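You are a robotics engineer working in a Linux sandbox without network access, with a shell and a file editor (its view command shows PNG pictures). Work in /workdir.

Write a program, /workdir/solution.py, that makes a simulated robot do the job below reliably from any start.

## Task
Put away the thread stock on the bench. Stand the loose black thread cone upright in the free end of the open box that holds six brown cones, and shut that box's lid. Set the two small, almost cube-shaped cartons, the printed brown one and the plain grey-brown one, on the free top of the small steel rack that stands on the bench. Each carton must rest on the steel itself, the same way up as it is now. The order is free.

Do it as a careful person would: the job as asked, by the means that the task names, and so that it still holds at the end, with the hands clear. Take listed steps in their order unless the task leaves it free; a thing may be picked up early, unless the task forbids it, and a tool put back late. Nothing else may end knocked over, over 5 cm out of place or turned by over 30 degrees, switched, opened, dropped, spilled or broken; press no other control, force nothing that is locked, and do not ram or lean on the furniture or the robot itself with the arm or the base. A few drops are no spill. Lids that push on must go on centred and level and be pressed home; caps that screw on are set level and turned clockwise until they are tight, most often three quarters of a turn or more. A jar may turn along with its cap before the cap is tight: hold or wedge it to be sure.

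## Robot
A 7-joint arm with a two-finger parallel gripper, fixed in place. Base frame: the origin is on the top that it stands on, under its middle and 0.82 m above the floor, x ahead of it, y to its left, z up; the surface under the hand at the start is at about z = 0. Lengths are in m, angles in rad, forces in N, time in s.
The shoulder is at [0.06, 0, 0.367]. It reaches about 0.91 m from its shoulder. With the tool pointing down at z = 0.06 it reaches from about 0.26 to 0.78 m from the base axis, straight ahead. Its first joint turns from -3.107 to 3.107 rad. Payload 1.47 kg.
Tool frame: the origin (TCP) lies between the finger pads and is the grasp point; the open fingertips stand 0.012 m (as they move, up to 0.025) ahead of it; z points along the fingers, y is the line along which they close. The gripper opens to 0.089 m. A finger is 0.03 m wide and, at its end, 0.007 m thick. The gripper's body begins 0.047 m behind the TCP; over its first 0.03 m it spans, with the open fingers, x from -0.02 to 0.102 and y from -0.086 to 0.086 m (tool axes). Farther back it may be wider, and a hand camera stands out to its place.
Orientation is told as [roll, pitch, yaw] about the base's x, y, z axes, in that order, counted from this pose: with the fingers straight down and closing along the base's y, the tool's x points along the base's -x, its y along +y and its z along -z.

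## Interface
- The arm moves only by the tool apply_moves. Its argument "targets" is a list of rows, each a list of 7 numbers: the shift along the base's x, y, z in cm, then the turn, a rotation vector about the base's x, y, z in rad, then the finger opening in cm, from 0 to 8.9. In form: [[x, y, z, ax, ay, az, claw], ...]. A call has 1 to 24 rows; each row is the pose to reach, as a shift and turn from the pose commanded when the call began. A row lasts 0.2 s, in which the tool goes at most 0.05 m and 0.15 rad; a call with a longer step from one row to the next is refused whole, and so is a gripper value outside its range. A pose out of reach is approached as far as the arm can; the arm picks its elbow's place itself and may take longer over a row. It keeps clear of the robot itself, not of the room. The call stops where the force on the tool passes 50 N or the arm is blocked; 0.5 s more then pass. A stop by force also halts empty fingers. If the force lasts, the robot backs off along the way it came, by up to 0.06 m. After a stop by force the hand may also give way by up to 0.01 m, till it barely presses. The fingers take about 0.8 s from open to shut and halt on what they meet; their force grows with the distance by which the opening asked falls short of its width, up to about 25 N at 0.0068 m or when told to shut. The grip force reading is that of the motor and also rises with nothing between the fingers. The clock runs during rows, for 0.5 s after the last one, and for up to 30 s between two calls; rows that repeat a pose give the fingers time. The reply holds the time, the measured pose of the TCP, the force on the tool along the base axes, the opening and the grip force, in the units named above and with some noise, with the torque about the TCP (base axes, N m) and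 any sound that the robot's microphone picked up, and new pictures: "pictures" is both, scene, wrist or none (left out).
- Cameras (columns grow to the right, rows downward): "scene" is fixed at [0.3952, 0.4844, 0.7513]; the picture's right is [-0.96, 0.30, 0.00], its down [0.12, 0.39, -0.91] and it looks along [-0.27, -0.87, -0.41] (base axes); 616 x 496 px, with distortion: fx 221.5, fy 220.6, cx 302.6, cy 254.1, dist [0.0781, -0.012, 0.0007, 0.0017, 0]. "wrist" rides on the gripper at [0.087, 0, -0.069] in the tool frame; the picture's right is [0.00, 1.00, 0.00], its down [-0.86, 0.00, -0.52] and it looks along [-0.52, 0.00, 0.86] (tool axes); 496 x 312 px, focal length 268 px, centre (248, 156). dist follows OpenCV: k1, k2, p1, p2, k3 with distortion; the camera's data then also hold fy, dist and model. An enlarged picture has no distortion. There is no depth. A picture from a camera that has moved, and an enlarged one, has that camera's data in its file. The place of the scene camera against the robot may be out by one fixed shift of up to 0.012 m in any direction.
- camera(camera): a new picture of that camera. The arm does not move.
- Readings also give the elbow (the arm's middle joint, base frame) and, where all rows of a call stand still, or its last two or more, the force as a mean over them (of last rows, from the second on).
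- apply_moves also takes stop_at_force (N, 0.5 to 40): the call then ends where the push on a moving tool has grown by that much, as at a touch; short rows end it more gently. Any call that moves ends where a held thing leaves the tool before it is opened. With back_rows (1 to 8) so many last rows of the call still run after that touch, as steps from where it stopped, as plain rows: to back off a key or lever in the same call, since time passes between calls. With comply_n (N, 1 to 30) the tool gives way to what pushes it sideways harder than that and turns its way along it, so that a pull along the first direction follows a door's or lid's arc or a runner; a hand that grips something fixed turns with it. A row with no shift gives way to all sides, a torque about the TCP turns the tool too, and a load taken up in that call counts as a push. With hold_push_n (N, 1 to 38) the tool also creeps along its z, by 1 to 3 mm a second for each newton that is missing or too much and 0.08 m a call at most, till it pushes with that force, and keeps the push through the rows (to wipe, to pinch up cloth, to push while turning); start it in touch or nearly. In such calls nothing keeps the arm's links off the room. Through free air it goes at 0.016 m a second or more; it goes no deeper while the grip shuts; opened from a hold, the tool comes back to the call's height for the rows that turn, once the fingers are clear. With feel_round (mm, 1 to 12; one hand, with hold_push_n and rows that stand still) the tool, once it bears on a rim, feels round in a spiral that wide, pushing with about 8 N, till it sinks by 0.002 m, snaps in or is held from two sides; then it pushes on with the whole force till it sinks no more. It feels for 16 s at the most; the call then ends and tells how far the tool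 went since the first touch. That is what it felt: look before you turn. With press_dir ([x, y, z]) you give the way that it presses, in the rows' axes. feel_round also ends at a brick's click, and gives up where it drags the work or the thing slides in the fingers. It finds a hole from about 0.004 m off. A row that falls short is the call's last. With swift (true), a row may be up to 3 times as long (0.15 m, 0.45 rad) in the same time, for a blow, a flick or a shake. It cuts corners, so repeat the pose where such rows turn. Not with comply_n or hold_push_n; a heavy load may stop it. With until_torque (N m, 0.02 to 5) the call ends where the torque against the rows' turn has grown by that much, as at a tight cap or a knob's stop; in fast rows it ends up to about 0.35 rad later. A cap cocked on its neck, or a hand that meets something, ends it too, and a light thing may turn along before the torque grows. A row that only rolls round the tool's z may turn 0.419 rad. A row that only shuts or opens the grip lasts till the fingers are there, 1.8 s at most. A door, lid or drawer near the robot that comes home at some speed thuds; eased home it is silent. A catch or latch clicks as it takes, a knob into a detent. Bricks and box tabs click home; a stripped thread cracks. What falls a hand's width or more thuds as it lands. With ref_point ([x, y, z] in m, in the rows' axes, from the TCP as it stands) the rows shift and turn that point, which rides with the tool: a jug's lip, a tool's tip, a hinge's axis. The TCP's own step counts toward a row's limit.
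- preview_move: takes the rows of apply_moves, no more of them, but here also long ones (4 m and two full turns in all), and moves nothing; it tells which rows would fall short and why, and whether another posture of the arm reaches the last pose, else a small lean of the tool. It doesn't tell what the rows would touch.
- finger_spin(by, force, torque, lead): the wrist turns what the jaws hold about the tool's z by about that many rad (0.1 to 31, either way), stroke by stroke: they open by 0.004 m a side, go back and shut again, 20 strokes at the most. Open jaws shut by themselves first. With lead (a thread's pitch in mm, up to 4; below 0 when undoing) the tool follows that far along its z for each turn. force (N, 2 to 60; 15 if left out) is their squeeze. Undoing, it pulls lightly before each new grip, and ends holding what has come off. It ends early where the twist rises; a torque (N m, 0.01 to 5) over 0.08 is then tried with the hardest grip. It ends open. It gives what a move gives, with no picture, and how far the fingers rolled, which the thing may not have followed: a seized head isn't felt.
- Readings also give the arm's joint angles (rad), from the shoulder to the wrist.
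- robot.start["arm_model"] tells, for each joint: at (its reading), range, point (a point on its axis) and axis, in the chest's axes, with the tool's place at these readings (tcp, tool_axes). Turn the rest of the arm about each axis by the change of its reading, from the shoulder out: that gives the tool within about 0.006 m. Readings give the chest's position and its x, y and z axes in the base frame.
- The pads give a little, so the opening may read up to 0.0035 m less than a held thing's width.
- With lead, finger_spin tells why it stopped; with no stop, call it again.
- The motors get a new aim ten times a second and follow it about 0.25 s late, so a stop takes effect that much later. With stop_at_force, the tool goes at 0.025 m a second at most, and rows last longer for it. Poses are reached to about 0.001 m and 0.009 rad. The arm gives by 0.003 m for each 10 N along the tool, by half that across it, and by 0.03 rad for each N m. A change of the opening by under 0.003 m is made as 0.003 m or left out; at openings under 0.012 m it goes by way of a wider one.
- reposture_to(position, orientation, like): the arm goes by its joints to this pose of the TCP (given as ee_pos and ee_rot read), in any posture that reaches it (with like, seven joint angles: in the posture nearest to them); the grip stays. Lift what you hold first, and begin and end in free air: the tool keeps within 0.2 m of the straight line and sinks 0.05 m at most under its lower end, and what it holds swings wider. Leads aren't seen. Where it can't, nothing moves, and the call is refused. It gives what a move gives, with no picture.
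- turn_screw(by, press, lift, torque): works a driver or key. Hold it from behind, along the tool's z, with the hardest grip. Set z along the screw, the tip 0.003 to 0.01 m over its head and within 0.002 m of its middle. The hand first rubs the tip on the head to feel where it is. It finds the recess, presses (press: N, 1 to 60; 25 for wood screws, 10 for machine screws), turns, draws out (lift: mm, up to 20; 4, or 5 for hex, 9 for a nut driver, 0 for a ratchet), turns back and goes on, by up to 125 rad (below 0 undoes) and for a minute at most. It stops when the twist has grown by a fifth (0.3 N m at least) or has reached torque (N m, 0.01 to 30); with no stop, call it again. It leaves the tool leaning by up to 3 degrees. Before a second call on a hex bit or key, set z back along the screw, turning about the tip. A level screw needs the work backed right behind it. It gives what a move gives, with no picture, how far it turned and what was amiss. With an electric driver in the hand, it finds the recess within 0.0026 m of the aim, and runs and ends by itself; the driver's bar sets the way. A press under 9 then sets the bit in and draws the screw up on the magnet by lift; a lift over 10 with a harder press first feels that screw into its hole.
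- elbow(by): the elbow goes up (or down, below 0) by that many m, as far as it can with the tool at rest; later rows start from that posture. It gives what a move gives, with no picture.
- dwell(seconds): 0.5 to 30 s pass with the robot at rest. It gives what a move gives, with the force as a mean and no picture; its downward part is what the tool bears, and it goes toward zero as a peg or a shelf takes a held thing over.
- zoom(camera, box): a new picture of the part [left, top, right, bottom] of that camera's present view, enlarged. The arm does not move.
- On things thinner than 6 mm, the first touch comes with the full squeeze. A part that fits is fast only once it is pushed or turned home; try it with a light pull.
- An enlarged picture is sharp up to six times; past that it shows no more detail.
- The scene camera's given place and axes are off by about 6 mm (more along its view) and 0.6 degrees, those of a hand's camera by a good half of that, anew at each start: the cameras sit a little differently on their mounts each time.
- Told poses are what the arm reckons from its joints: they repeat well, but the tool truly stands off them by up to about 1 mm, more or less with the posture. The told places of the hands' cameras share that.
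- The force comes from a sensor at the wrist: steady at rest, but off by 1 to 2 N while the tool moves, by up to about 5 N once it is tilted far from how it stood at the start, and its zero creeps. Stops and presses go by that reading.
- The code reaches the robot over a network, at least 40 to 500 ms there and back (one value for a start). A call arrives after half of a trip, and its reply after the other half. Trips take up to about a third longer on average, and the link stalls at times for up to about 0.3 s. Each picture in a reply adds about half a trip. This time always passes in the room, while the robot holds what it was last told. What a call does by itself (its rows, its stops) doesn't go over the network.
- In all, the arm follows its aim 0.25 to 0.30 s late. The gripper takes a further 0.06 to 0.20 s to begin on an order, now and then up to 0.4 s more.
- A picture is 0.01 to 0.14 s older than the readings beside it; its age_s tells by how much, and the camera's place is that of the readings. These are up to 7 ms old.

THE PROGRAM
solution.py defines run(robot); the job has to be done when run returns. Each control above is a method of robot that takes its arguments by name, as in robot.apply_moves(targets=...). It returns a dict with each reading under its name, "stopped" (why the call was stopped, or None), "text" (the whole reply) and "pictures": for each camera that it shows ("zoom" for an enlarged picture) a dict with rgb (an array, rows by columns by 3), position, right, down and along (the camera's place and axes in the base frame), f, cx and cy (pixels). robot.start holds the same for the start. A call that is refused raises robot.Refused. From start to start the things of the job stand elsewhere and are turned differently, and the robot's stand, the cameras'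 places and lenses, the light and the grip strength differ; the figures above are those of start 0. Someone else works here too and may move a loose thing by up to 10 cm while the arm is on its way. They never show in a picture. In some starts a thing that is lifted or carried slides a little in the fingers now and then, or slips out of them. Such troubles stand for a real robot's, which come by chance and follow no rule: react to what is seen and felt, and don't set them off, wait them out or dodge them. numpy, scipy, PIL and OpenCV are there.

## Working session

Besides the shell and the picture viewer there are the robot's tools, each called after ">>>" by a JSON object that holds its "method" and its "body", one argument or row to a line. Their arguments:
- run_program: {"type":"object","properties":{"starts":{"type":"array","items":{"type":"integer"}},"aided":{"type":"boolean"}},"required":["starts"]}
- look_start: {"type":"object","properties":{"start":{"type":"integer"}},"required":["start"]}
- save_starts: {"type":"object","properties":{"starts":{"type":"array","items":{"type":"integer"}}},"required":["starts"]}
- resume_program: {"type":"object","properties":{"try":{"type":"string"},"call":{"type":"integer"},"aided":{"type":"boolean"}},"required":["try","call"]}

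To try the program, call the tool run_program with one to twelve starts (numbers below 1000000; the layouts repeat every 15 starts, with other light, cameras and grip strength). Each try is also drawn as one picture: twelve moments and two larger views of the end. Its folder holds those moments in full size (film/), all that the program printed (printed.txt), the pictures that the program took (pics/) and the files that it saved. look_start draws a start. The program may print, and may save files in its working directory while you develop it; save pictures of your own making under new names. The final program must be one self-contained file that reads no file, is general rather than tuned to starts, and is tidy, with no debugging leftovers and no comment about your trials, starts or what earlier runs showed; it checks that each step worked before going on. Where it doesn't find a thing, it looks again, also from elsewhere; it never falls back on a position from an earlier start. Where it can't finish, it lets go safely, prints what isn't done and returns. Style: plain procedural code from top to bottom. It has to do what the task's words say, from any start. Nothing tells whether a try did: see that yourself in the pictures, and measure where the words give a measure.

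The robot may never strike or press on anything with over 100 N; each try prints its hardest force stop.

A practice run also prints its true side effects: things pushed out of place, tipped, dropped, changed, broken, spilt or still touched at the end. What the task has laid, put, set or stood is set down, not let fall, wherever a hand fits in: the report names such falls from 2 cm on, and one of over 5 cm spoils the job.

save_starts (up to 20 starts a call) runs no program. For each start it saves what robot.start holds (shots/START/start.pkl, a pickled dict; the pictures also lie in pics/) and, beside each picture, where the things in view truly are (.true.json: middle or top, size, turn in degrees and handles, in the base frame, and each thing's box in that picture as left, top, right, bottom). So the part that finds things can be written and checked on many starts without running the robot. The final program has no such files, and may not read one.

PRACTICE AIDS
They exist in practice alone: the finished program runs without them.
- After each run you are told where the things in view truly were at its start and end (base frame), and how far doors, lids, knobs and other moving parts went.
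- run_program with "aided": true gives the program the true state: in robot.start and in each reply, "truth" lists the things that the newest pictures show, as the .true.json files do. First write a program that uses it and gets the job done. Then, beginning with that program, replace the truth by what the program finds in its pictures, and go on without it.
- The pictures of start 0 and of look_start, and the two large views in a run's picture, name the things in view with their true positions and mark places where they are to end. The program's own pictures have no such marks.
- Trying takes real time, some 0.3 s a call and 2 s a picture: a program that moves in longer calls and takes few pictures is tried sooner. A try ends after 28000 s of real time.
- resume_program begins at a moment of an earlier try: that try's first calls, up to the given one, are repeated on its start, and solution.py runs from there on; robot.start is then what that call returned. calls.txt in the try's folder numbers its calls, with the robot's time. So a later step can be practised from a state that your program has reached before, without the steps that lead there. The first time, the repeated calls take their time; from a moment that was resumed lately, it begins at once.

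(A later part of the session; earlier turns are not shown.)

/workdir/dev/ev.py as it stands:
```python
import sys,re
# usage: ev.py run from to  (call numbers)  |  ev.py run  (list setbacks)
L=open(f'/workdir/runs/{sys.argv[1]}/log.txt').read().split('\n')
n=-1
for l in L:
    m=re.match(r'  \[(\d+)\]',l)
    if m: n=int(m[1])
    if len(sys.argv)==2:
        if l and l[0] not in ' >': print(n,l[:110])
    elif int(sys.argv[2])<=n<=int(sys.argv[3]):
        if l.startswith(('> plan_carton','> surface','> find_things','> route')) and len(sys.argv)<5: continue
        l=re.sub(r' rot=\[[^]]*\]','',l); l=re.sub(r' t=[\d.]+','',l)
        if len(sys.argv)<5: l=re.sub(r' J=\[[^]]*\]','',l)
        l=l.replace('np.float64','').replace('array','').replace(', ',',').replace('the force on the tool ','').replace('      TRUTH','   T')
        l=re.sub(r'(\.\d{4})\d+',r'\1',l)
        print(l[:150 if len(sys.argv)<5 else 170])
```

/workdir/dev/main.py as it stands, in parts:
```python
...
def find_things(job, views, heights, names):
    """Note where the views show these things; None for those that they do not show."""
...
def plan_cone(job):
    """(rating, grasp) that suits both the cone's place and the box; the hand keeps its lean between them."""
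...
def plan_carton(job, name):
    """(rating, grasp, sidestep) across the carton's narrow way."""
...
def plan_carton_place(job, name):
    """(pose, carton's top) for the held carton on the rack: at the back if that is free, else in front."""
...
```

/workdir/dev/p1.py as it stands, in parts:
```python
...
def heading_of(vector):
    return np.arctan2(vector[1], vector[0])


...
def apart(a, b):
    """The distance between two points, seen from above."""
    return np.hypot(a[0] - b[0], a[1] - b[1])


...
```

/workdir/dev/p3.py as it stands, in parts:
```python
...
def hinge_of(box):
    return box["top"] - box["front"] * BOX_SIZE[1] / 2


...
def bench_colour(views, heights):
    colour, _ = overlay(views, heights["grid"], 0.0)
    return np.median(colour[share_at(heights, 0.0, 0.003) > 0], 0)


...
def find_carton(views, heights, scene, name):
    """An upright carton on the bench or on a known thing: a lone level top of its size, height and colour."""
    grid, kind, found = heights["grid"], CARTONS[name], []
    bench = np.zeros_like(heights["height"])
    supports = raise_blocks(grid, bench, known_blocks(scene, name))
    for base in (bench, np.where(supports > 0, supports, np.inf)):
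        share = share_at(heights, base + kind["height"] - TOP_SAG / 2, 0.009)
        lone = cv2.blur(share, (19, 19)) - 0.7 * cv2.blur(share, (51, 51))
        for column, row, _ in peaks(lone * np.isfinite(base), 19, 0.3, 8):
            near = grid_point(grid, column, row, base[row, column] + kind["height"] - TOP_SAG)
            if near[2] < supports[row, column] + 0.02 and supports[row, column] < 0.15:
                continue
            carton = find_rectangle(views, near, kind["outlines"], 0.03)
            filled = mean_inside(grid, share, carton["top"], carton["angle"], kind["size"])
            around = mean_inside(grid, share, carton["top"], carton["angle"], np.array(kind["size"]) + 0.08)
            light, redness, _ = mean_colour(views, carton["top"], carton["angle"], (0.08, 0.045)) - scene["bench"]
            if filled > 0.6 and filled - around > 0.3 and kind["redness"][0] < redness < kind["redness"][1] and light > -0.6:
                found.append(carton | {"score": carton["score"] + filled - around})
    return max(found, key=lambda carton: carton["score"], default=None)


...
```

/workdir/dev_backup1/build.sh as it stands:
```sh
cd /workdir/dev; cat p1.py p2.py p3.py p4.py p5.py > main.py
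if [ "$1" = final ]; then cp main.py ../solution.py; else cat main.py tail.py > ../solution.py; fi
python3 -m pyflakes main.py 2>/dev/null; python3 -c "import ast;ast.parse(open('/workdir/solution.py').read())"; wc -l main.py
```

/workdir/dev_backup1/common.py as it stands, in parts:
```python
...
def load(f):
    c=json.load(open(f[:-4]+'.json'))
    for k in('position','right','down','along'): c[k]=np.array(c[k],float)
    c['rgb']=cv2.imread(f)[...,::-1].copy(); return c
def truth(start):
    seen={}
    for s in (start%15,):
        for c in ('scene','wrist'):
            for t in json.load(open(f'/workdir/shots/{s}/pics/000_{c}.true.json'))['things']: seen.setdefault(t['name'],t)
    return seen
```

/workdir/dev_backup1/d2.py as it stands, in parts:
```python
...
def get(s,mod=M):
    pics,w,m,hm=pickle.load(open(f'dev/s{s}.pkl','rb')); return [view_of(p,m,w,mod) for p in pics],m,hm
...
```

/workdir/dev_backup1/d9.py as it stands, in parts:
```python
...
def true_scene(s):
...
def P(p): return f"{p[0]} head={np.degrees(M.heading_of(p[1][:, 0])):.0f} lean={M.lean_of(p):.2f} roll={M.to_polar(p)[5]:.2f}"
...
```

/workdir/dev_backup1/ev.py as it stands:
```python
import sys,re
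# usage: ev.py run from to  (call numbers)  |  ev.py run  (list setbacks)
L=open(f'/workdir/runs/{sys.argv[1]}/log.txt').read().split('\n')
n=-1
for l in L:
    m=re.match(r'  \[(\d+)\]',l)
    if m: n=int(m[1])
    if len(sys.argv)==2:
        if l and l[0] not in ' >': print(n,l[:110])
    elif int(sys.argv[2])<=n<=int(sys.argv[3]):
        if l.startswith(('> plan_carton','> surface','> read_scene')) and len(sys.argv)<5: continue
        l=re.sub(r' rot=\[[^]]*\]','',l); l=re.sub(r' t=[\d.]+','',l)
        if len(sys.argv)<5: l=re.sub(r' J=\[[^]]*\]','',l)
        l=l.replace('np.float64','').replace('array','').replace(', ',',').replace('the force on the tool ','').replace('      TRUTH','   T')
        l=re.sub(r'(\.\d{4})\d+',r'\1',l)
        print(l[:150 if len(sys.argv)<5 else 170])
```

```bash
cd /workdir/dev && python3 - <<'E'
def sub(f,a,b):
    s=open(f).read(); assert s.count(a)==1,(f,a,s.count(a)); open(f,'w').write(s.replace(a,b))
sub('p3.py','if near[2] < supports[row, column] + 0.02 and supports[row, column] < 0.15:','if abs(near[2] - supports[row, column]) < 0.025:')
E
sh build.sh
cat > d5.py <<'E'
import sys; sys.path.insert(0,'dev')
from d2 import *
np.set_printoptions(precision=3,suppress=True,linewidth=200)
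def err(f,p): return None if f is None else ((f['top'][:2]-p[:2])*1000).round(1)
for s in (0,2,3,7,11,12,14):
    views,m,hm=get(s); T=truth(s); t=time.time()
    sc=dict.fromkeys(M.THINGS)|{'other cones':[],'bench':M.bench_colour(views,hm)}; job={'scene':sc,'last seen':{}}
    M.find_things(job,views,hm,M.THINGS); b=sc['box']; r=sc['rack']; c=sc[M.CONE]
    print('==',s,'hinge',((M.hinge_of(b)-T['lid']['pivot'])*1000).round(1),'cone',err(c,T['thread cone']['centre']),'rack',err(r,T['bench rack shelf']['top']),[err(sc[n],T[tn]['centre']) for n,tn in zip(M.CARTONS,('Sitarvik thread box','grey thread box'))],len(sc['other cones']),round(time.time()-t,1))
E
cat > d10.py <<'E'
import sys; sys.path.insert(0,'dev')
from d9 import *
def show(job,n):
    t=time.time(); r,g,ss=M.plan_carton(job,n); job['held']={'grasp':g,'name':n}; p,top=M.plan_carton_place(job,n)
    print(' ',n[:5],round(r,4),P(g),ss,round(M.apart(g[0],job['scene'][n]['top']),3),'|',P(p),round(time.time()-t,1)); return p,top
if __name__=='__main__':
  for s in (0,3,7):
    job={'scene':true_scene(s),'failed poses':[]}; print('==',s)
    r,g=M.plan_cone(job); print(' cone',round(r,4),P(g))
    for n in M.CARTONS:
        p,top=show(job,n); job['scene'][n]={'top':top,'angle':M.heading_of(p[1][:,0])}
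  job={'scene':true_scene(4),'failed poses':[]}; n=list(M.CARTONS)[0]
  job['scene'][n]['top'][:2]=[0.2778,0.3705]; show(job,n)
E
cd ..; python3 dev/d10.py; python3 dev/d5.py
```

```text
1215 main.py
== 0
 cone 0.0062 [ 0.55  -0.12   0.068] head=-60 lean=-0.00 roll=-0.81
  print 0.0177 [ 0.163 -0.221  0.075] head=-49 lean=-0.00 roll=0.28 [0. 0. 0.] 0.0 | [ 0.12  -0.528  0.345] head=0 lean=-0.00 roll=1.46 0.9
  plain 0.0113 [ 0.04 -0.21  0.06] head=-90 lean=-0.00 roll=0.09 [0. 0. 0.] 0.01 | [ 0.11  -0.406  0.33 ] head=0 lean=-0.00 roll=1.45 1.1
== 3
 cone 0.0007 [0.12  0.75  0.068] head=-120 lean=0.20 roll=2.70
  print 0.0186 [0.22  0.41  0.075] head=90 lean=-0.00 roll=0.37 [-0.  0.  0.] 0.0 | [0.528 0.32  0.345] head=90 lean=-0.00 roll=0.97 0.8
  plain 0.014 [0.205 0.272 0.06 ] head=149 lean=-0.20 roll=1.52 [-0.  0.  0.] 0.0 | [0.406 0.32  0.33 ] head=90 lean=-0.20 roll=0.82 1.1
== 7
 cone 0.0051 [0.12  0.25  0.068] head=90 lean=-0.00 roll=0.24
  print 0.0001 [ 0.224 -0.097  0.075] head=-16 lean=-0.00 roll=0.25 [-0.  0.  0.] 0.0 | [ 0.528 -0.18   0.345] head=-90 lean=-0.00 roll=-1.20 1.6
  plain 0.0167 [ 0.21 -0.24  0.06] head=171 lean=-0.00 roll=-2.29 [-0.  0.  0.] 0.0 | [ 0.406 -0.18   0.33 ] head=-90 lean=-0.00 roll=-1.09 1.2
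  print -0.0044 [0.278 0.36  0.075] head=90 lean=-0.20 roll=0.54 [-0.04  0.    0.  ] 0.01 | [0.528 0.31  0.345] head=90 lean=-0.20 roll=0.99 2.9
== 0 hinge [-0.2  1.6 -1. ] cone [-1.  1.] rack [ 0.5 -1. ] [array([-1.1,  0.6]), array([-0. ,  1.5])] 2 7.3
== 2 hinge [-0.4  2.3 -1. ] cone [-0.2  1.5] rack [ 1.3 -0.5] [array([-1.1,  1.8]), array([-0.7,  2. ])] 2 6.8
== 3 hinge [ 1.5 -3.1 -1. ] cone [-0.3  0.2] rack [ 1.2 -0.8] [array([ 2.2, -0.8]), array([ 1.8, -0.2])] 2 5.9
== 7 hinge [ 0.1 -0.3 -1. ] cone [ 0.6 -0.2] rack [1.2 1.4] [array([0.6, 1.5]), array([0.6, 1.7])] 2 11.4
== 11 hinge [-3.8  1.4 -1. ] cone [-3.7  0.6] rack [-1.2 -0.4] [array([-2.5, -0.2]), array([-1.2,  1.6])] 2 9.8
== 12 hinge [ 0.6  1.2 -1. ] cone [-0.3  0.4] rack [ 2.2 -1.1] [array([-0.3,  0.9]), array([1. , 0.3])] 2 11.2
== 14 hinge [ 0.4 -2.5 -1. ] cone [3.  1.3] rack [ 1.  -0.7] [array([ 1.8, -0.4]), array([-0.5,  1.3])] 2 10.6
```

>>> {"method": "run_program", "body": {
  "starts": [19,20,3,25,26,27],
  "aided": true
}}

```text
start 19: the program ran to its end; ended at 983 s after 421 calls; force stops 0; side effects: none; picture: runs/011_start19/film.png
truly, at the start (base frame, m): thread cone middle [0.12, 0.75, 0.042], turned 180.0 degrees; rack box 4 top [0.27, 0.68, 0.003], turned 180.0 degrees; lid middle [0.337, 0.68, 0.154], turned to 105.0 degrees (shut 0.0, open 130.0); Sitarvik thread box middle [0.22, 0.41, 0.05], turned 180.0 degrees; bench rack shelf top [0.49, 0.312, 0.27], turned 180.0 degrees; grey thread box middle [0.204, 0.276, 0.043], turned 155.0 degrees; thread cone middle [0.39, 0.136, 0.318], turned -53.0 degrees; lid middle [0.49, 0.153, 0.366], turned to -0.0 degrees (shut 0.0, open 130.0); Sitarvik box of orange thread middle [0.49, 0.159, 0.318],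 turned -90.0 degrees
truly, at the end (base frame, m): lid middle [0.266, 0.685, 0.096], turned to -0.0 degrees (shut 0.0, open 130.0); Sitarvik thread box middle [0.53, 0.323, 0.32], turned -180.0 degrees; bench rack shelf top [0.49, 0.312, 0.27], turned 180.0 degrees; grey thread box middle [0.407, 0.319, 0.313], turned 90.0 degrees; lid middle [0.49, 0.153, 0.366], turned to -0.0 degrees (shut 0.0, open 130.0); Sitarvik box of orange thread middle [0.49, 0.159, 0.318], turned -90.0 degrees; lid middle [0.49, -0.066, 0.366], turned to -0.0 degrees (shut 0.0, open 130.0); Sitarvik box of blue thread middle [0.49, -0.06, 0.318], turned -90.0 degrees
truly, parts that move: lid turns from 0 (shut) to 130 (open) degrees: 105 at the start, 12.7 to 105 on the way, 12.7 at the end; lid turns from 0 (shut) to 130 (open) degrees: -0 at the start, -0 to -0 on the way, -0 at the end; lid turns from 0 (shut) to 130 (open) degrees: -0 at the start, -0 to -0 on the way, -0 at the end; lid turns from 0 (shut) to 130 (open) degrees: -0 at the start, -0 to -0 on the way, -0 at the end; lid turns from 0 (shut) to 130 (open) degrees: 105 at the start, -0 to 105 on the way, -0 at the end; lid turns from 0 (shut) to 130 (open) degrees: -0 at the start, -0 to -0 on the way, -0 at the end; lid turns from 0 (shut) to 130 (open) degrees: -0 at the start, -0 to -0 on the way, -0 at the end; lid turns from 0 (shut) to 130 (open) degrees: -0 at the start, -0 to -0 on the way, -0 at the end
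black cone: the black cone does not stand where it should
black cone: the arm fell short
black cone: the arm fell short
lid: the arm fell short
lid: the arm fell short
lid: the arm fell short
lid: the arm fell short
lid: the arm fell short
lid: the arm fell short
lid: the arm fell short
lid: the arm fell short
plain grey carton: the plain grey carton is not between the fingers
Not done: lid

start 20: the program ran to its end; ended at 890 s after 375 calls; force stops 0; side effects: none; picture: runs/011_start20/film.png
truly, at the start (base frame, m): thread cone middle [0.55, -0.12, 0.042], turned 90.0 degrees; rack box 4 top [0.48, -0.27, 0.003], turned 90.0 degrees; lid middle [0.48, -0.337, 0.154], turned to 105.0 degrees (shut 0.0, open 130.0); Sitarvik thread box middle [0.225, -0.217, 0.05], turned 127.0 degrees; bench rack shelf top [0.112, -0.49, 0.27], turned 90.0 degrees; grey thread box middle [0.04, -0.22, 0.043], turned 90.0 degrees; lid middle [-0.046, -0.49, 0.366], turned to -0.0 degrees (shut 0.0, open 130.0); Sitarvik box of orange thread middle [-0.041, -0.49, 0.318], turned -180.0 degrees
truly, at the end (base frame, m): lid middle [0.48, -0.265, 0.096], turned to -0.0 degrees (shut 0.0, open 130.0); Sitarvik thread box middle [0.127, -0.531, 0.32], turned -90.0 degrees; bench rack shelf top [0.112, -0.49, 0.27], turned 90.0 degrees; grey thread box middle [0.029, -0.277, 0.043], turned 76.0 degrees; lid middle [-0.046, -0.49, 0.366], turned to -0.0 degrees (shut 0.0, open 130.0); Sitarvik box of orange thread middle [-0.041, -0.49, 0.318], turned 180.0 degrees; lid middle [-0.265, -0.49, 0.366], turned to -0.0 degrees (shut 0.0, open 130.0); lid middle [-0.2, -0.215, 0.116], turned to -0.0 degrees (shut 0.0, open 130.0)
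truly, parts that move: lid turns from 0 (shut) to 130 (open) degrees: 105 at the start, -0 to 105 on the way, -0 at the end; lid turns from 0 (shut) to 130 (open) degrees: -0 at the start, -0 to -0 on the way, -0 at the end; lid turns from 0 (shut) to 130 (open) degrees: -0 at the start, -0 to -0 on the way, -0 at the end; lid turns from 0 (shut) to 130 (open) degrees: 105 at the start, -0 to 105 on the way, -0 at the end; lid turns from 0 (shut) to 130 (open) degrees: -0 at the start, -0 to -0 on the way, -0 at the end; sample drawer slides from 0 (shut) to 320 (open) mm: 0 at the start, 0 to 0 on the way, 0 at the end; lid turns from 0 (shut) to 130 (open) degrees: -0 at the start, -0 to -0 on the way, -0 at the end; stationery drawer slides from 0 (shut) to 320 (open) mm: 0 at the start, 0 to 0 on the way, 0 at the end
as far along as the tool got
plain grey carton: stopped in row 22: the force on the tool changed by as much as was asked; the commanded pose now lies on the row's line, as far along as the tool got
plain grey carton: stopped in row 7: the force on the tool changed by as much as was asked; the commanded pose now lies on the row's line, as far along as the tool got
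plain grey carton: stopped in row 22: the force on the tool changed by as much as was asked; the commanded pose now lies on the row's line, as far along as the tool got
plain grey carton: stopped in row 6: the force on the tool changed by as much as was asked; the commanded pose now lies on the row's line, as far along as the tool got
plain grey carton: stopped in row 22: the force on the tool changed by as much as was asked; the commanded pose now lies on the row's line, as far along as the tool got
Not done: plain grey carton

start 3: the program ran to its end; ended at 407 s after 181 calls; force stops 0; side effects: none; picture: runs/011_start3/film.png
truly, at the start (base frame, m): thread cone middle [0.12, 0.75, 0.042], turned 180.0 degrees; rack box 4 top [0.27, 0.68, 0.003], turned 180.0 degrees; lid middle [0.337, 0.68, 0.154], turned to 105.0 degrees (shut 0.0, open 130.0); Sitarvik thread box middle [0.22, 0.41, 0.05], turned 180.0 degrees; bench rack shelf top [0.49, 0.312, 0.27], turned 180.0 degrees; grey thread box middle [0.205, 0.272, 0.043], turned 149.0 degrees; thread cone middle [0.39, 0.136, 0.318], turned -53.0 degrees; lid middle [0.49, 0.153, 0.366], turned to -0.0 degrees (shut 0.0, open 130.0); Sitarvik box of orange thread middle [0.49, 0.159, 0.318], turned -90.0 degrees
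truly, at the end (base frame, m): lid middle [0.265, 0.68, 0.096], turned to -0.0 degrees (shut 0.0, open 130.0); Sitarvik thread box middle [0.53, 0.323, 0.32], turned 180.0 degrees; bench rack shelf top [0.49, 0.312, 0.27], turned 180.0 degrees; grey thread box middle [0.407, 0.319, 0.313], turned 90.0 degrees; lid middle [0.49, 0.153, 0.366], turned to -0.0 degrees (shut 0.0, open 130.0); Sitarvik box of orange thread middle [0.49, 0.159, 0.318], turned -90.0 degrees; lid middle [0.49, -0.066, 0.366], turned to -0.0 degrees (shut 0.0, open 130.0); Sitarvik box of blue thread middle [0.49, -0.06, 0.318], turned -90.0 degrees
truly, parts that move: lid turns from 0 (shut) to 130 (open) degrees: 105 at the start, 12.8 to 105 on the way, 12.8 at the end; lid turns from 0 (shut) to 130 (open) degrees: -0 at the start, -0 to -0 on the way, -0 at the end; lid turns from 0 (shut) to 130 (open) degrees: -0 at the start, -0 to -0 on the way, -0 at the end; lid turns from 0 (shut) to 130 (open) degrees: -0 at the start, -0 to -0 on the way, -0 at the end; lid turns from 0 (shut) to 130 (open) degrees: 105 at the start, -0 to 105 on the way, -0 at the end; lid turns from 0 (shut) to 130 (open) degrees: -0 at the start, -0 to -0 on the way, -0 at the end; lid turns from 0 (shut) to 130 (open) degrees: -0 at the start, -0 to -0 on the way, -0 at the end; lid turns from 0 (shut) to 130 (open) degrees: -0 at the start, -0 to -0 on the way, -0 at the end
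black cone: the black cone is not between the fingers
The job is done.

start 25: the program ran to its end; ended at 711 s after 323 calls; force stops 0; side effects: none; picture: runs/011_start25/film.png
truly, at the start (base frame, m): thread cone middle [0.55, -0.12, 0.042], turned 90.0 degrees; lid middle [0.48, -0.337, 0.154], turned to 105.0 degrees (shut 0.0, open 130.0); Sitarvik thread box middle [0.155, -0.23, 0.05], turned -25.0 degrees; bench rack shelf top [0.112, -0.49, 0.27], turned 90.0 degrees; grey thread box middle [0.014, -0.217, 0.043], turned -4.0 degrees; lid middle [-0.046, -0.49, 0.366], turned to -0.0 degrees (shut 0.0, open 130.0); Sitarvik box of orange thread middle [-0.041, -0.49, 0.318], turned -180.0 degrees
truly, at the end (base frame, m): lid middle [0.48, -0.265, 0.096], turned to -0.0 degrees (shut 0.0, open 130.0); Sitarvik thread box middle [0.125, -0.529, 0.32], turned -90.0 degrees; bench rack shelf top [0.112, -0.49, 0.27], turned 90.0 degrees; grey thread box middle [0.119, -0.408, 0.313], turned 0.0 degrees; lid middle [-0.046, -0.49, 0.366], turned to -0.0 degrees (shut 0.0, open 130.0); Sitarvik box of orange thread middle [-0.041, -0.49, 0.318], turned -180.0 degrees; lid middle [-0.265, -0.49, 0.366], turned to -0.0 degrees (shut 0.0, open 130.0); Sitarvik box of blue thread middle [-0.26, -0.49, 0.318], turned -180.0 degrees
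truly, parts that move: lid turns from 0 (shut) to 130 (open) degrees: 105 at the start, -0 to 105 on the way, -0 at the end; lid turns from 0 (shut) to 130 (open) degrees: -0 at the start, -0 to -0 on the way, -0 at the end; lid turns from 0 (shut) to 130 (open) degrees: -0 at the start, -0 to -0 on the way, -0 at the end; lid turns from 0 (shut) to 130 (open) degrees: -0 at the start, -0 to -0 on the way, -0 at the end; lid turns from 0 (shut) to 130 (open) degrees: 105 at the start, -0 to 105 on the way, -0 at the end; sample drawer slides from 0 (shut) to 320 (open) mm: 0 at the start, 0 to 0 on the way, 0 at the end; lid turns from 0 (shut) to 130 (open) degrees: -0 at the start, -0 to -0 on the way, -0 at the end; lid turns from 0 (shut) to 130 (open) degrees: 105 at the start, 105 to 105 on the way, 105 at the end
black cone: the black cone does not stand where it should
black cone: the black cone is not between the fingers
black cone: the black cone is not between the fingers
printed brown carton: the printed brown carton is not between the fingers
The job is done.

start 26: the program ran to its end; ended at 652 s after 306 calls; force stops 0; side effects: none; picture: runs/011_start26/film.png
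truly, at the start (base frame, m): thread cone middle [0.55, -0.12, 0.042], turned 90.0 degrees; rack box 4 top [0.48, -0.27, 0.003], turned 90.0 degrees; lid middle [0.48, -0.337, 0.154], turned to 105.0 degrees (shut 0.0, open 130.0); Sitarvik thread box middle [0.161, -0.218, 0.05], turned 176.0 degrees; bench rack shelf top [0.112, -0.49, 0.27], turned 90.0 degrees; grey thread box middle [0.04, -0.22, 0.043], turned 90.0 degrees
truly, at the end (base frame, m): lid middle [0.48, -0.265, 0.096], turned to -0.0 degrees (shut 0.0, open 130.0); Sitarvik thread box middle [0.12, -0.53, 0.32], turned -90.0 degrees; bench rack shelf top [0.112, -0.49, 0.27], turned 90.0 degrees; grey thread box middle [0.04, -0.22, 0.043], turned 90.0 degrees; thread cone middle [-0.101, -0.19, 0.057], turned 130.0 degrees; lid middle [-0.2, -0.215, 0.116], turned to -0.0 degrees (shut 0.0, open 130.0); Sitarvik box of orange thread middle [-0.041, -0.49, 0.318], turned -180.0 degrees; lid middle [-0.046, -0.49, 0.366], turned to -0.0 degrees (shut 0.0, open 130.0); Tajuleem box of red thread middle [-0.2, -0.22, 0.057], turned 93.0 degrees; stationery drawer middle [-0.03, -0.046, -0.118], slid to 0.0 (shut 0.0, open 0.32)
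truly, parts that move: lid turns from 0 (shut) to 130 (open) degrees: 105 at the start, -0 to 105 on the way, -0 at the end; lid turns from 0 (shut) to 130 (open) degrees: 105 at the start, -0 to 105 on the way, -0 at the end; lid turns from 0 (shut) to 130 (open) degrees: -0 at the start, -0 to -0 on the way, -0 at the end; lid turns from 0 (shut) to 130 (open) degrees: -0 at the start, -0 to -0 on the way, -0 at the end; lid turns from 0 (shut) to 130 (open) degrees: -0 at the start, -0 to -0 on the way, -0 at the end; lid turns from 0 (shut) to 130 (open) degrees: -0 at the start, -0 to -0 on the way, -0 at the end; stationery drawer slides from 0 (shut) to 320 (open) mm: 0 at the start, 0 to 0 on the way, 0 at the end; lid turns from 0 (shut) to 130 (open) degrees: -0 at the start, -0 to -0 on the way, -0 at the end
plain grey carton: the arm fell short
plain grey carton: the arm fell short
plain grey carton: the arm fell short
plain grey carton: the arm fell short
plain grey carton: the arm fell short
plain grey carton: the arm fell short
plain grey carton: the arm fell short
plain grey carton: the arm fell short
Not done: plain grey carton

start 27: the program ran to its end; ended at 592 s after 246 calls; force stops 0; side effects: none; picture: runs/011_start27/film.png
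truly, at the start (base frame, m): thread cone middle [0.5, -0.12, 0.042], turned 90.0 degrees; rack box 4 top [0.43, -0.27, 0.003], turned 90.0 degrees; lid middle [0.43, -0.337, 0.154], turned to 105.0 degrees (shut 0.0, open 130.0); Sitarvik thread box middle [0.16, -0.22, 0.05], turned 90.0 degrees; bench rack shelf top [0.062, -0.49, 0.27], turned 90.0 degrees; grey thread box middle [0.004, -0.205, 0.043], turned 133.0 degrees; lid middle [-0.096, -0.49, 0.366], turned to -0.0 degrees (shut 0.0, open 130.0); Sitarvik box of orange thread middle [-0.091, -0.49, 0.318], turned -180.0 degrees
truly, at the end (base frame, m): lid middle [0.43, -0.265, 0.096], turned to -0.0 degrees (shut 0.0, open 130.0); Sitarvik thread box middle [0.075, -0.53, 0.32], turned 90.0 degrees; bench rack shelf top [0.062, -0.49, 0.27], turned 90.0 degrees; grey thread box middle [0.071, -0.409, 0.313], turned 180.0 degrees; lid middle [-0.096, -0.49, 0.366], turned to -0.0 degrees (shut 0.0, open 130.0); Sitarvik box of orange thread middle [-0.091, -0.49, 0.318], turned -180.0 degrees; Sitarvik box of blue thread middle [-0.31, -0.49, 0.318], turned -180.0 degrees
truly, parts that move: lid turns from 0 (shut) to 130 (open) degrees: 105 at the start, -0 to 105 on the way, -0 at the end; lid turns from 0 (shut) to 130 (open) degrees: -0 at the start, -0 to -0 on the way, -0 at the end; lid turns from 0 (shut) to 130 (open) degrees: -0 at the start, -0 to -0 on the way, -0 at the end; lid turns from 0 (shut) to 130 (open) degrees: 105 at the start, -0 to 105 on the way, -0 at the end; lid turns from 0 (shut) to 130 (open) degrees: -0 at the start, -0 to -0 on the way, -0 at the end; lid turns from 0 (shut) to 130 (open) degrees: 105 at the start, -0 to 105 on the way, -0 at the end; lid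 turns from 0 (shut) to 130 (open) degrees: -0 at the start, -0 to -0 on the way, -0 at the end
black cone: the black cone is not between the fingers
black cone: the black cone is not between the fingers
The job is done.
```

```bash
cd /workdir/dev && python3 ev.py 011_start19 | cut -c1-90; python3 ev.py 011_start19 60 72 j | cut -c1-175
```

```text
74 black cone: the black cone does not stand where it should
111 black cone: the arm fell short
149 black cone: the arm fell short
212 lid: the arm fell short
229 lid: the arm fell short
247 lid: the arm fell short
268 lid: the arm fell short
289 lid: the arm fell short
308 lid: the arm fell short
328 lid: the arm fell short
354 lid: the arm fell short
385 plain grey carton: the plain grey carton is not between the fingers
420 Not done: lid
  [60] pos=[0.1085,0.5521,0.4089] F=[-0.2,0.2,0.0] w=0.0 g=22.1 J=[1.306,-0.176,0.195,2.405,0.157,0.065,-0.12]  
> route (0.4s) ((0.413),[0.03,0.03,0.03])
  [61] pos=[0.1359,0.6257,0.4134] F=[-0.1,-0.2,0.3] w=0.0 g=21.9 J=[1.218,0.106,0.239,1.936,-0.058,0.468,0.038]  
  [62] pos=[0.136,0.6252,0.4133] F=[0.3,0.2,0.3] w=0.0 g=22.0 J=[1.489,0.103,-0.038,1.939,0.003,0.464,-0.003]  
  [63] pos=[0.1356,0.6252,0.4133] F=[0.3,0.0,0.3] w=0.0 g=22.9 J=[1.487,0.101,-0.037,1.941,0.002,0.464,-0.002]  
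> route (0.3s) ((0.413),[0.03,0.03,0.03])
  [64] pos=[0.2491,0.6053,0.4116] F=[0.0,-0.3,0.0] w=0.0 g=22.5 J=[1.363,0.11,-0.098,1.948,0.024,0.429,-0.016]  
  [65] pos=[0.2487,0.6053,0.4119] F=[0.1,0.0,0.0] w=0.0 g=22.0 J=[1.365,0.11,-0.098,1.948,0.023,0.429,-0.014]  
> route (0.4s) ((0.413),[0.03,0.03,0.03])
  [66] pos=[0.353,0.558,0.413] F=[-0.1,-0.1,-0.2] w=0.0 g=22.0 J=[1.246,0.103,-0.164,1.941,0.033,0.461,-0.021]  
  [67] pos=[0.3526,0.5581,0.4133] F=[0.0,-0.1,-0.2] w=0.0 g=22.0 J=[1.248,0.103,-0.164,1.941,0.03,0.461,-0.017]  
> find_things (9.0s) (22,([ 0.0003, 0.0003,-0.0081,-0.0072,-0.0045, 0.0023]),{'box': {'score': 0.8153,'top': ([0.2709,0.6787,0.097 ]),'angle': (-1.5700),'free_way': ([ 0.
> plan_cone (4.0s) ((0.001),'[0.1205 0.7494 0.068 ] head=-120 lean=0.20 roll=2.70')
  [68] pos=[0.3526,0.5581,0.4132] F=[-0.2,-0.3,-0.1] w=0.0525 g=0.1 J=[1.248,0.103,-0.164,1.941,0.03,0.461,-0.017]  
> route (0.3s) ((0.413),[0.03,0.03,0.03])
  [69] pos=[0.1712,0.6949,0.2604] F=[-0.4,0.2,0.1] w=0.0525 g=0.1 J=[1.265,0.679,0.229,1.377,-0.295,0.833,-1.892]  
  [70] pos=[0.1051,0.724,0.2151] F=[-0.2,-0.1,0.0] w=0.0525 g=0.1 J=[1.356,0.925,0.314,1.066,-0.396,1.028,-2.475]  
  [71] pos=[0.1051,0.7242,0.2154] F=[-0.2,0.3,0.3] w=0.0525 g=0.2 J=[1.497,0.901,0.061,1.073,-0.162,0.997,-2.574]  
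  [72] pos=[0.1051,0.7242,0.2152] F=[-0.2,0.3,0.3] w=0.0525 g=0.1 J=[1.497,0.902,0.061,1.073,-0.164,0.998,-2.574]  
> confirm_tube (0.0s) (([0.12  ,0.7484,0.083 ]),([-0.0005,-0.001 , 0.    ]))
```

```bash
cd /workdir/dev && python3 ev.py 011_start26 | cut -c1-90 | head -3;  python3 ev.py 011_start20 | cut -c1-90; python3 ev.py 011_start25 | cut -c1-90
```

```text
140 plain grey carton: the arm fell short
162 plain grey carton: the arm fell short
179 plain grey carton: the arm fell short
77 black cone: the black cone is not between the fingers
120 black cone: the black cone is not between the fingers
211 plain grey carton: the arm fell short
237 plain grey carton: the plain grey carton is not between the fingers
265 plain grey carton: stopped in row 16: the force on the tool changed by as much as was 
283 plain grey carton: stopped in row 22: the force on the tool changed by as much as was 
306 plain grey carton: stopped in row 7: the force on the tool changed by as much as was a
324 plain grey carton: stopped in row 22: the force on the tool changed by as much as was 
347 plain grey carton: stopped in row 6: the force on the tool changed by as much as was a
365 plain grey carton: stopped in row 22: the force on the tool changed by as much as was 
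368 Not done: plain grey carton
85 black cone: the black cone does not stand where it should
126 black cone: the black cone is not between the fingers
167 black cone: the black cone is not between the fingers
250 printed brown carton: the printed brown carton is not between the fingers
309 The job is done.
```

```bash
cd /workdir/dev && sed -i 's/^        l=re.sub(r. rot=/        if l.startswith("> route") and "r" not in sys.argv[4:5]: continue\n&/' ev.py && sed -i "s/if len(sys.argv)<5: l=re.sub(r' J=/l=re.sub(r' F=\\\\[[^]]*\\\\]','',l) if 'j' in sys.argv[4:5] else l\n        if len(sys.argv)<5: l=re.sub(r' J=/" ev.py; python3 ev.py 011_start19 73 74; python3 ev.py 011_start19 105 111 j; echo; python3 ev.py 011_start19 207 212 j; echo;  python3 ev.py 011_start26 134 140 j; echo; python3 ev.py 011_start20 205 211 j; python3 ev.py 011_start25 83 85
```

```text
  [73] pos=[0.1127,0.7366,0.1357] F=[0.0,-0.1,0.0] w=0.0525 g=0.0  
   T thread cone ([0.112,0.756,0.042],-180.0,1,None)
  [74] pos=[0.1127,0.7366,0.136] F=[0.1,0.1,0.3] w=0.0525 g=0.2  
   T thread cone ([0.066,0.786,0.042],-177.0,0,None)
> confirm_tube SETBACK the black cone does not stand where it should
black cone: the black cone does not stand where it should
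  [105] pos=[0.0755,0.7295,0.2488] w=0.0533 g=0.1 J=[1.396,0.771,0.276,1.285,-0.457,0.813,-1.876]  
  [106] pos=[0.0429,0.747,0.2096] w=0.0533 g=0.1 J=[1.452,0.977,0.342,1.021,-0.538,0.974,-2.311]  
  [107] pos=[0.043,0.747,0.2096] w=0.0533 g=0.0 J=[1.592,0.948,0.077,1.038,-0.279,0.923,-2.412]  
  [108] pos=[0.0428,0.7469,0.2094] w=0.0533 g=0.0 J=[1.592,0.948,0.077,1.038,-0.281,0.923,-2.412]  
> confirm_tube (0.0s) (([0.0663,0.7847,0.083 ]),([ 0.0005,-0.001 , 0.    ]))
  [109] pos=[0.0561,0.7667,0.1348] w=0.0533 g=0.1 J=[1.576,1.168,0.079,0.855,-0.293,0.883,-2.426]  
  [110] pos=[0.0558,0.7668,0.135] w=0.0533 g=0.0 J=[1.576,1.168,0.079,0.855,-0.293,0.883,-2.426]  
> confirm_tube (0.0s) (([0.0663,0.7852,0.083 ]),([0.    ,0.0005,0.    ]))
  [111] pos=[0.0647,0.7811,0.078] w=0.0533 g=0.1 J=[1.593,1.511,0.058,0.387,-0.253,0.997,-2.492]  
black cone: the arm fell short

  [207] pos=[0.2372,0.6692,0.1504] w=0.0 g=22.4 J=[1.316,0.744,-0.003,1.653,-0.04,0.346,-1.787]  
   T lid ([0.323,0.68,0.098],None,None,14.3)
  [208] pos=[0.2352,0.6696,0.1474] w=0.0 g=22.0 J=[1.319,0.749,-0.005,1.653,-0.042,0.342,-1.784]  
   T lid ([0.323,0.68,0.098],None,None,12.7)
  [209] pos=[0.2343,0.6709,0.1241] w=0.0 g=22.0 J=[1.311,0.799,0.007,1.646,-0.058,0.29,-1.78] thud stopped in row 15: changed by as much as was asked; the commanded pose 
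  [210] pos=[0.2348,0.6704,0.1241] w=0.0 g=21.9 J=[1.304,0.796,0.012,1.655,-0.072,0.278,-1.775]  stopped in row 9: changed by as much as was asked; the commanded pose now
  [211] pos=[0.2357,0.6733,0.1225] w=0.0 g=22.8 J=[1.292,0.81,0.024,1.642,-0.073,0.271,-1.775]  
   T thread cone ([0.281,0.609,0.044],117.0,0,None)
  [212] pos=[0.2267,0.6375,0.2219] w=0.0 g=22.4 J=[1.302,0.513,0.017,1.81,-0.065,0.419,-1.773]  
lid: the arm fell short

  [134] pos=[0.1113,-0.5304,0.4649] w=0.0876 g=0.1 J=[0.63,-0.799,-1.454,1.356,-0.731,1.747,-0.995]  
  [135] pos=[0.1113,-0.5303,0.4646] w=0.0876 g=0.1 J=[0.628,-0.799,-1.454,1.356,-0.733,1.747,-0.995]  
> confirm_outline (0.9s) ({'score': 0.6689,'top': ([ 0.1186,-0.5303, 0.366 ]),'angle': (-0.0040)},([-0.001 ,-0.0005, 0.    ]))
> plan_carton (0.9s) ('plain grey carton',(0.0139),'[ 0.0374 -0.2095  0.06  ] head=-88 lean=-0.00 roll=0.14',([-0., 0., 0.]))
  [136] pos=[0.1113,-0.5303,0.4646] w=0.0876 g=0.0 J=[0.628,-0.799,-1.454,1.356,-0.733,1.747,-0.995]  
  [137] pos=[0.0374,-0.2099,0.4198] w=0.0876 g=0.0 J=[-0.387,-1.319,-0.546,2.424,-0.571,1.937,0.773]  
  [138] pos=[0.0372,-0.2091,0.2101] w=0.0876 g=0.1 J=[-0.504,-1.784,-1.122,2.932,-1.171,1.871,0.831]  
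  [139] pos=[0.037,-0.2092,0.2104] w=0.0876 g=0.0 J=[-0.504,-1.784,-1.121,2.932,-1.169,1.871,0.831]  
> confirm_outline (0.7s) ({'score': 0.7753,'top': ([ 0.0408,-0.22  , 0.081 ]),'angle': (-1.5748)},([ 0.003 ,-0.0005, 0.    ]))
  [140] pos=[0.0396,-0.2093,0.1718] w=0.0876 g=0.0 J=[-0.525,-2.0,-1.342,2.981,-1.414,2.03,0.86]  
plain grey carton: the arm fell short

  [205] pos=[0.1243,-0.5317,0.4668] w=0.0884 g=0.0 J=[-1.295,0.223,-0.187,1.365,0.042,1.553,-1.48]  
  [206] pos=[0.1244,-0.5317,0.4667] w=0.0884 g=0.1 J=[-1.295,0.223,-0.187,1.367,0.04,1.553,-1.48]  
> confirm_outline (0.9s) ({'score': 0.6708,'top': ([ 0.1265,-0.5315, 0.368 ]),'angle': (0.0047)},([ 0.0025,-0.0005, 0.    ]))
> plan_carton (0.9s) ('plain grey carton',(0.0114),'[ 0.0401 -0.221   0.06  ] head=-88 lean=-0.10 roll=0.12',([-0., 0.,-0.]))
  [207] pos=[0.1245,-0.5317,0.4668] w=0.0884 g=0.1 J=[-1.295,0.223,-0.187,1.367,0.04,1.553,-1.48]  
  [208] pos=[0.04,-0.2057,0.4188] w=0.0884 g=0.0 J=[-1.724,-1.061,0.021,2.562,0.035,1.539,-0.168]  
  [209] pos=[0.0393,-0.2052,0.2102] w=0.0884 g=0.0 J=[-1.707,-1.028,0.03,3.152,0.054,0.927,-0.176]  
  [210] pos=[0.0392,-0.2053,0.2105] w=0.0884 g=0.0 J=[-1.707,-1.03,0.03,3.152,0.054,0.929,-0.176]  
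> confirm_outline (0.6s) ({'score': 0.7691,'top': ([ 0.0411,-0.221 , 0.081 ]),'angle': (1.5842)},([ 0.001,-0.   , 0.   ]))
  [211] pos=[0.0392,-0.2067,0.1967] w=0.0884 g=0.1 J=[-1.939,-1.009,0.403,3.161,0.459,0.908,-0.435]  
plain grey carton: the arm fell short
  [83] pos=[0.5496,-0.1201,0.2183] F=[-0.1,0.2,0.0] w=0.0529 g=0.0  
> confirm_tube (0.0s) (([ 0.5506,-0.1207, 0.083 ]),([ 0.001 ,-0.0015, 0.    ]))
  [84] pos=[0.5502,-0.1202,0.1379] F=[-0.1,0.2,-0.2] w=0.0529 g=0.1  
   T thread cone ([0.511,-0.065,0.042],87.0,0,None)
  [85] pos=[0.5502,-0.1203,0.1381] F=[-0.3,0.0,-0.2] w=0.0529 g=0.1  
> confirm_tube SETBACK the black cone does not stand where it should
black cone: the black cone does not stand where it should
```

```bash
cd /workdir && cat > dev/k1.py <<'E'
import sys,re,glob,pickle,numpy as np; sys.path.insert(0,'dev'); import main as M
from scipy.spatial.transform import Rotation
np.set_printoptions(precision=4,suppress=True,linewidth=200)
st=pickle.load(open('shots/0/start.pkl','rb')); am=st['arm_model']
print(am)
rows=[]
for f in glob.glob('runs/01[1]_*/log.txt')+glob.glob('runs/009_*/log.txt'):
    for l in open(f):
        m=re.search(r'pos=(\[.*?\]) rot=(\[.*?\]).*J=(\[.*?\])',l)
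        if m:
            p,r,J=map(eval,m.groups()); A=Rotation.from_euler('xyz',r).as_matrix()@M.ZERO_ORIENTATION
            w=np.array(p)-A[:,2]*M.WRIST_BACK-M.SHOULDER; al=w@A[:,2]; d=np.hypot(al,np.sqrt(max(w@w-al**2,0))-M.WRIST_OFFSET)
            rows.append((d,*J))
R=np.array(rows)
for lo in list(np.arange(0.2,1.3,0.1))+list(np.arange(2.7,3.5,0.05)):
    s=R[(R[:,4]>=lo)&(R[:,4]<lo+(0.1 if lo<2 else .05))]
    if len(s): print(round(lo,2),len(s),s[:,0].min().round(3),s[:,0].max().round(3))
print(R[:,1:].min(0),R[:,1:].max(0))
E
python3 dev/k1.py
```

```text
{'at': [-0.81961, -0.28658, 0.30927, 1.62647, 0.08831, 1.78774, 2.63876], 'range': [[-3.05433, 3.05433], [-2.02458, 2.05949], [-3.05433, 3.05433], [-0.05236, 3.15905], [-3.05433, 3.05433], [-1.65806, 3.10669], [-3.05433, 3.05433]], 'point': [[0.06, 0.0, 0.0], [0.06, 0.0, 0.0], [0.0035, 0.0605, 0.2811], [0.0479, 0.0364, 0.2952], [0.3296, -0.1109, 0.4444], [0.3296, -0.1109, 0.4444], [0.3962, -0.1475, 0.3475]], 'axis': [[0.0, 0.0, 1.0], [0.7309, 0.6825, 0.0], [-0.1929, 0.2066, 0.9592], [0.4969, 0.8635, -0.0861], [0.8555, -0.4708, 0.2156], [0.4821, 0.8761, 0.0001], [0.0004, -0.0001, -1.0]], 'slides': [False, False, False, False, False, False, False], 'tcp': [0.3963, -0.1475, 0.1977], 'tool_axes': [[-1.0, 0.0002, -0.0004], [0.0002, 1.0, -0.0001], [0.0004, -0.0001, -1.0]]}
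0.3 4 0.648 0.649
0.4 7 0.648 0.649
0.5 1 0.645 0.645
0.7 9 0.636 0.637
0.8 77 0.63 0.635
0.9 20 0.62 0.629
1.0 63 0.611 0.62
1.1 22 0.597 0.606
1.2 28 0.585 0.597
2.7 56 0.227 0.269
2.75 53 0.223 0.253
2.8 39 0.226 0.241
2.85 55 0.188 0.226
2.9 75 0.151 0.208
2.95 70 0.144 0.195
3.0 37 0.145 0.181
3.05 32 0.121 0.164
3.1 30 0.136 0.151
3.15 14 0.12 0.136
[-2.662 -2.028 -1.894  0.321 -1.59  -0.805 -2.702] [3.049 1.511 1.225 3.161 1.667 2.41  2.656]
```

```bash
cd /workdir/dev && python3 ev.py 011_start26 108 134 j | grep -v '^>' | cut -c1-130; sed -n '112,150p' ../runs/011_start26/calls.txt | cut -c1-110 | grep -v apply_moves
```

```text
  [108] pos=[0.4194,-0.2381,0.2524] w=0.0876 g=0.0 J=[-0.464,-0.03,-0.12,2.302,-0.002,0.869,-2.155]  
  [109] pos=[0.4192,-0.2381,0.284] w=0.0876 g=0.0 J=[-0.463,-0.079,-0.122,2.257,-0.009,0.962,-2.15]  
  [110] pos=[0.2098,-0.2297,0.2842] w=0.0876 g=0.1 J=[-0.997,-0.726,0.03,2.794,-0.019,1.012,-0.056]  
  [111] pos=[0.1597,-0.2052,0.2842] w=0.0876 g=0.1 J=[-0.394,-1.166,-0.574,2.882,-0.628,1.344,1.122]  
  [112] pos=[0.1611,-0.2049,0.2251] w=0.0876 g=0.0 J=[-0.384,-1.117,-0.766,2.995,-0.819,1.189,1.182]  
  [113] pos=[0.1611,-0.2048,0.2253] w=0.0876 g=0.1 J=[-0.384,-1.119,-0.764,2.995,-0.817,1.189,1.182]  
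  [114] pos=[0.1605,-0.2103,0.1488] w=0.0876 g=0.0 J=[-0.353,-0.782,-1.058,3.058,-1.122,0.796,1.281]  
  [115] pos=[0.1606,-0.2104,0.149] w=0.0876 g=0.0 J=[-0.354,-0.784,-1.056,3.058,-1.122,0.796,1.281]  
  [116] pos=[0.1607,-0.216,0.0753] w=0.0876 g=0.0 J=[0.4,-0.34,-1.894,2.93,-1.59,0.335,1.688]  
  [117] pos=[0.1608,-0.2159,0.0755] w=0.0739 g=13.5 J=[0.398,-0.339,-1.89,2.93,-1.585,0.333,1.684]  
  [118] pos=[0.1611,-0.216,0.1957] w=0.0735 g=13.3 J=[-0.386,-0.983,-0.88,3.012,-0.93,1.03,1.196]  
   T Sitarvik thread box ([0.161,-0.218,0.168],176.0,0,None)
  [119] pos=[0.1615,-0.2157,0.4357] w=0.0735 g=12.8 J=[-0.246,-1.059,-0.426,2.417,-0.461,1.688,1.105]  
   T Sitarvik thread box ([0.162,-0.217,0.408],176.0,0,None)
  [120] pos=[0.1189,-0.5304,0.4351] w=0.0735 g=12.6 J=[0.641,-0.983,-1.319,1.438,-0.915,1.789,-0.88]  
   T Sitarvik thread box ([0.121,-0.53,0.407],-90.0,0,None)
  [121] pos=[0.1192,-0.5299,0.4352] w=0.0735 g=13.1 J=[0.634,-0.969,-1.332,1.442,-0.899,1.778,-0.885]  
  [122] pos=[0.1184,-0.5307,0.4349] w=0.0735 g=13.2 J=[0.628,-0.949,-1.351,1.442,-0.88,1.763,-0.895]  
  [123] pos=[0.1185,-0.5307,0.4348] w=0.0735 g=13.4 J=[0.623,-0.93,-1.367,1.445,-0.859,1.747,-0.906]  
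  [124] pos=[0.1186,-0.5306,0.435] w=0.0735 g=13.0 J=[0.616,-0.911,-1.384,1.447,-0.838,1.733,-0.916]  
  [125] pos=[0.1184,-0.5308,0.4347] w=0.0735 g=13.0 J=[0.611,-0.892,-1.401,1.45,-0.817,1.717,-0.927]  
  [126] pos=[0.1187,-0.5305,0.4349] w=0.0735 g=13.1 J=[0.607,-0.874,-1.415,1.452,-0.799,1.707,-0.937]  
  [127] pos=[0.1185,-0.5308,0.4347] w=0.0735 g=13.3 J=[0.604,-0.86,-1.428,1.454,-0.784,1.696,-0.944]  
  [128] pos=[0.1186,-0.5306,0.4348] w=0.0735 g=13.6 J=[0.6,-0.843,-1.442,1.456,-0.766,1.684,-0.955]  
  [129] pos=[0.1195,-0.5294,0.4157] w=0.0735 g=13.4 J=[0.576,-0.864,-1.443,1.518,-0.78,1.642,-0.948]  
   T Sitarvik thread box ([0.121,-0.529,0.388],-90.0,0,None)
  [130] pos=[0.1198,-0.5296,0.3543] w=0.0735 g=13.1 J=[0.529,-0.923,-1.489,1.676,-0.838,1.511,-0.916]  
   T Sitarvik thread box ([0.121,-0.53,0.326],-90.0,0,None)
  [131] pos=[0.1186,-0.5294,0.348] w=0.0735 g=13.3 J=[0.522,-0.929,-1.494,1.689,-0.843,1.497,-0.915]  stopped in row 5: changed by
   T Sitarvik thread box ([0.12,-0.529,0.32],-90.0,0,None)
  [132] pos=[0.1187,-0.5294,0.348] w=0.0876 g=0.0 J=[0.524,-0.929,-1.496,1.689,-0.843,1.499,-0.915]  
  [133] pos=[0.119,-0.5289,0.4182] w=0.0876 g=0.0 J=[0.572,-0.848,-1.45,1.515,-0.766,1.639,-0.956]  
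  [134] pos=[0.1113,-0.5304,0.4649] w=0.0876 g=0.1 J=[0.63,-0.799,-1.454,1.356,-0.731,1.747,-0.995]  
121 318.1 s reposture_to
122 319.3 s reposture_to
123 320.4 s reposture_to
124 321.5 s reposture_to
125 322.6 s reposture_to
126 323.7 s reposture_to
127 324.8 s reposture_to
128 325.8 s reposture_to
```

```bash
cd /workdir && sed -n '108,114p' runs/011_start26/calls.txt; cat > solution.py <<'E'
import numpy as np
def run(robot):
    r=robot.start
    print(r['ee_pos'],r['joint angles'],r['elbow'])
    J=np.array(r['joint angles'])
    for d in (0.5,0.2):
        L=J.copy(); L[[0,2]]+=np.clip(1.4*J[2],-d,d)*np.array([1,-1])
        try:
            r=robot.reposture_to(position=r['ee_pos'],orientation=r['ee_rot'],like=L.tolist()); print('rp',r['t'],r['ee_pos'],r['joint angles'])
        except robot.Refused as e: print('refused',e)
    for k in range(2):
        r=robot.elbow(by=0.2); print('elbow',r['t'],r['ee_pos'],r['joint angles'],r['elbow'],r['text'][:160])
E
```

```text
108 278.4 s apply_moves
109 280.3 s apply_moves
110 285.6 s apply_moves
111 288.6 s apply_moves
112 290.6 s apply_moves
113 291.6 s apply_moves
114 297.2 s apply_moves
```

>>> {"method": "resume_program", "body": {
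  "try": "011_start26",
  "call": 111
}}

```text
start 26: the program ran to its end; ended at 290 s after 4 calls; force stops 0; side effects: none; picture: runs/012_start26/film.png
truly, at the start (base frame, m): thread cone middle [0.55, -0.12, 0.042], turned 90.0 degrees; rack box 4 top [0.48, -0.27, 0.003], turned 90.0 degrees; lid middle [0.48, -0.337, 0.154], turned to 105.0 degrees (shut 0.0, open 130.0); Sitarvik thread box middle [0.161, -0.218, 0.05], turned 176.0 degrees; bench rack shelf top [0.112, -0.49, 0.27], turned 90.0 degrees; grey thread box middle [0.04, -0.22, 0.043], turned 90.0 degrees
truly, at the end (base frame, m): lid middle [0.48, -0.265, 0.096], turned to -0.0 degrees (shut 0.0, open 130.0); Sitarvik thread box middle [0.161, -0.218, 0.05], turned 176.0 degrees; grey thread box middle [0.04, -0.22, 0.043], turned 90.0 degrees; thread cone middle [-0.064, -0.39, 0.318], turned -143.0 degrees; Sitarvik box of orange thread middle [-0.041, -0.49, 0.318], turned -180.0 degrees; thread cone middle [-0.098, -0.241, 0.057], turned 93.0 degrees; thread cone middle [-0.101, -0.19, 0.057], turned 130.0 degrees; lid middle [-0.046, -0.49, 0.366], turned to -0.0 degrees (shut 0.0, open 130.0); lid middle [-0.2, -0.215, 0.116], turned to -0.0 degrees (shut 0.0, open 130.0); Sitarvik box of brown thread middle [0.48, -0.27, 0.048], turned 90.0 degrees; Tajuleem box of red thread middle [-0.2, -0.22, 0.057], turned 93.0 degrees
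truly, parts that move: lid turns from 0 (shut) to 130 (open) degrees: 105 at the start, -0 to 105 on the way, -0 at the end; lid turns from 0 (shut) to 130 (open) degrees: 105 at the start, -0 to 105 on the way, -0 at the end; lid turns from 0 (shut) to 130 (open) degrees: -0 at the start, -0 to -0 on the way, -0 at the end; lid turns from 0 (shut) to 130 (open) degrees: -0 at the start, -0 to -0 on the way, -0 at the end; lid turns from 0 (shut) to 130 (open) degrees: -0 at the start, -0 to -0 on the way, -0 at the end; lid turns from 0 (shut) to 130 (open) degrees: -0 at the start, -0 to -0 on the way, -0 at the end
[0.1601, -0.2053, 0.2848] [-0.375, -1.169, -0.588, 2.873, -0.639, 1.356, 1.134] [-0.1858, 0.065, 0.522]
refused it found no way there; nothing moved
refused it found no way there; nothing moved
elbow 288.9 [0.1601, -0.2055, 0.2849] [-0.374, -1.168, -0.588, 2.873, -0.637, 1.356, 1.133] [-0.1858, 0.065, 0.522] t: 288.9
ee_pos: [0.1601, -0.2055, 0.2849]
ee_rot: [0.003, 0.1, 1.503]
force: [-0.2, 0.0, 0.2]
torque: [-0.01, -0.02, 0.01]
grip_width: 0.0876
grip_force: 0.1
j
elbow 290.1 [0.1601, -0.2055, 0.2849] [-0.374, -1.168, -0.588, 2.873, -0.637, 1.356, 1.133] [-0.1858, 0.065, 0.522] t: 290.1
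ee_pos: [0.1601, -0.2055, 0.2849]
ee_rot: [0.003, 0.1, 1.503]
force: [-0.3, 0.0, 0.3]
torque: [0.0, -0.03, 0.01]
grip_width: 0.0876
grip_force: 0.1
joi
```

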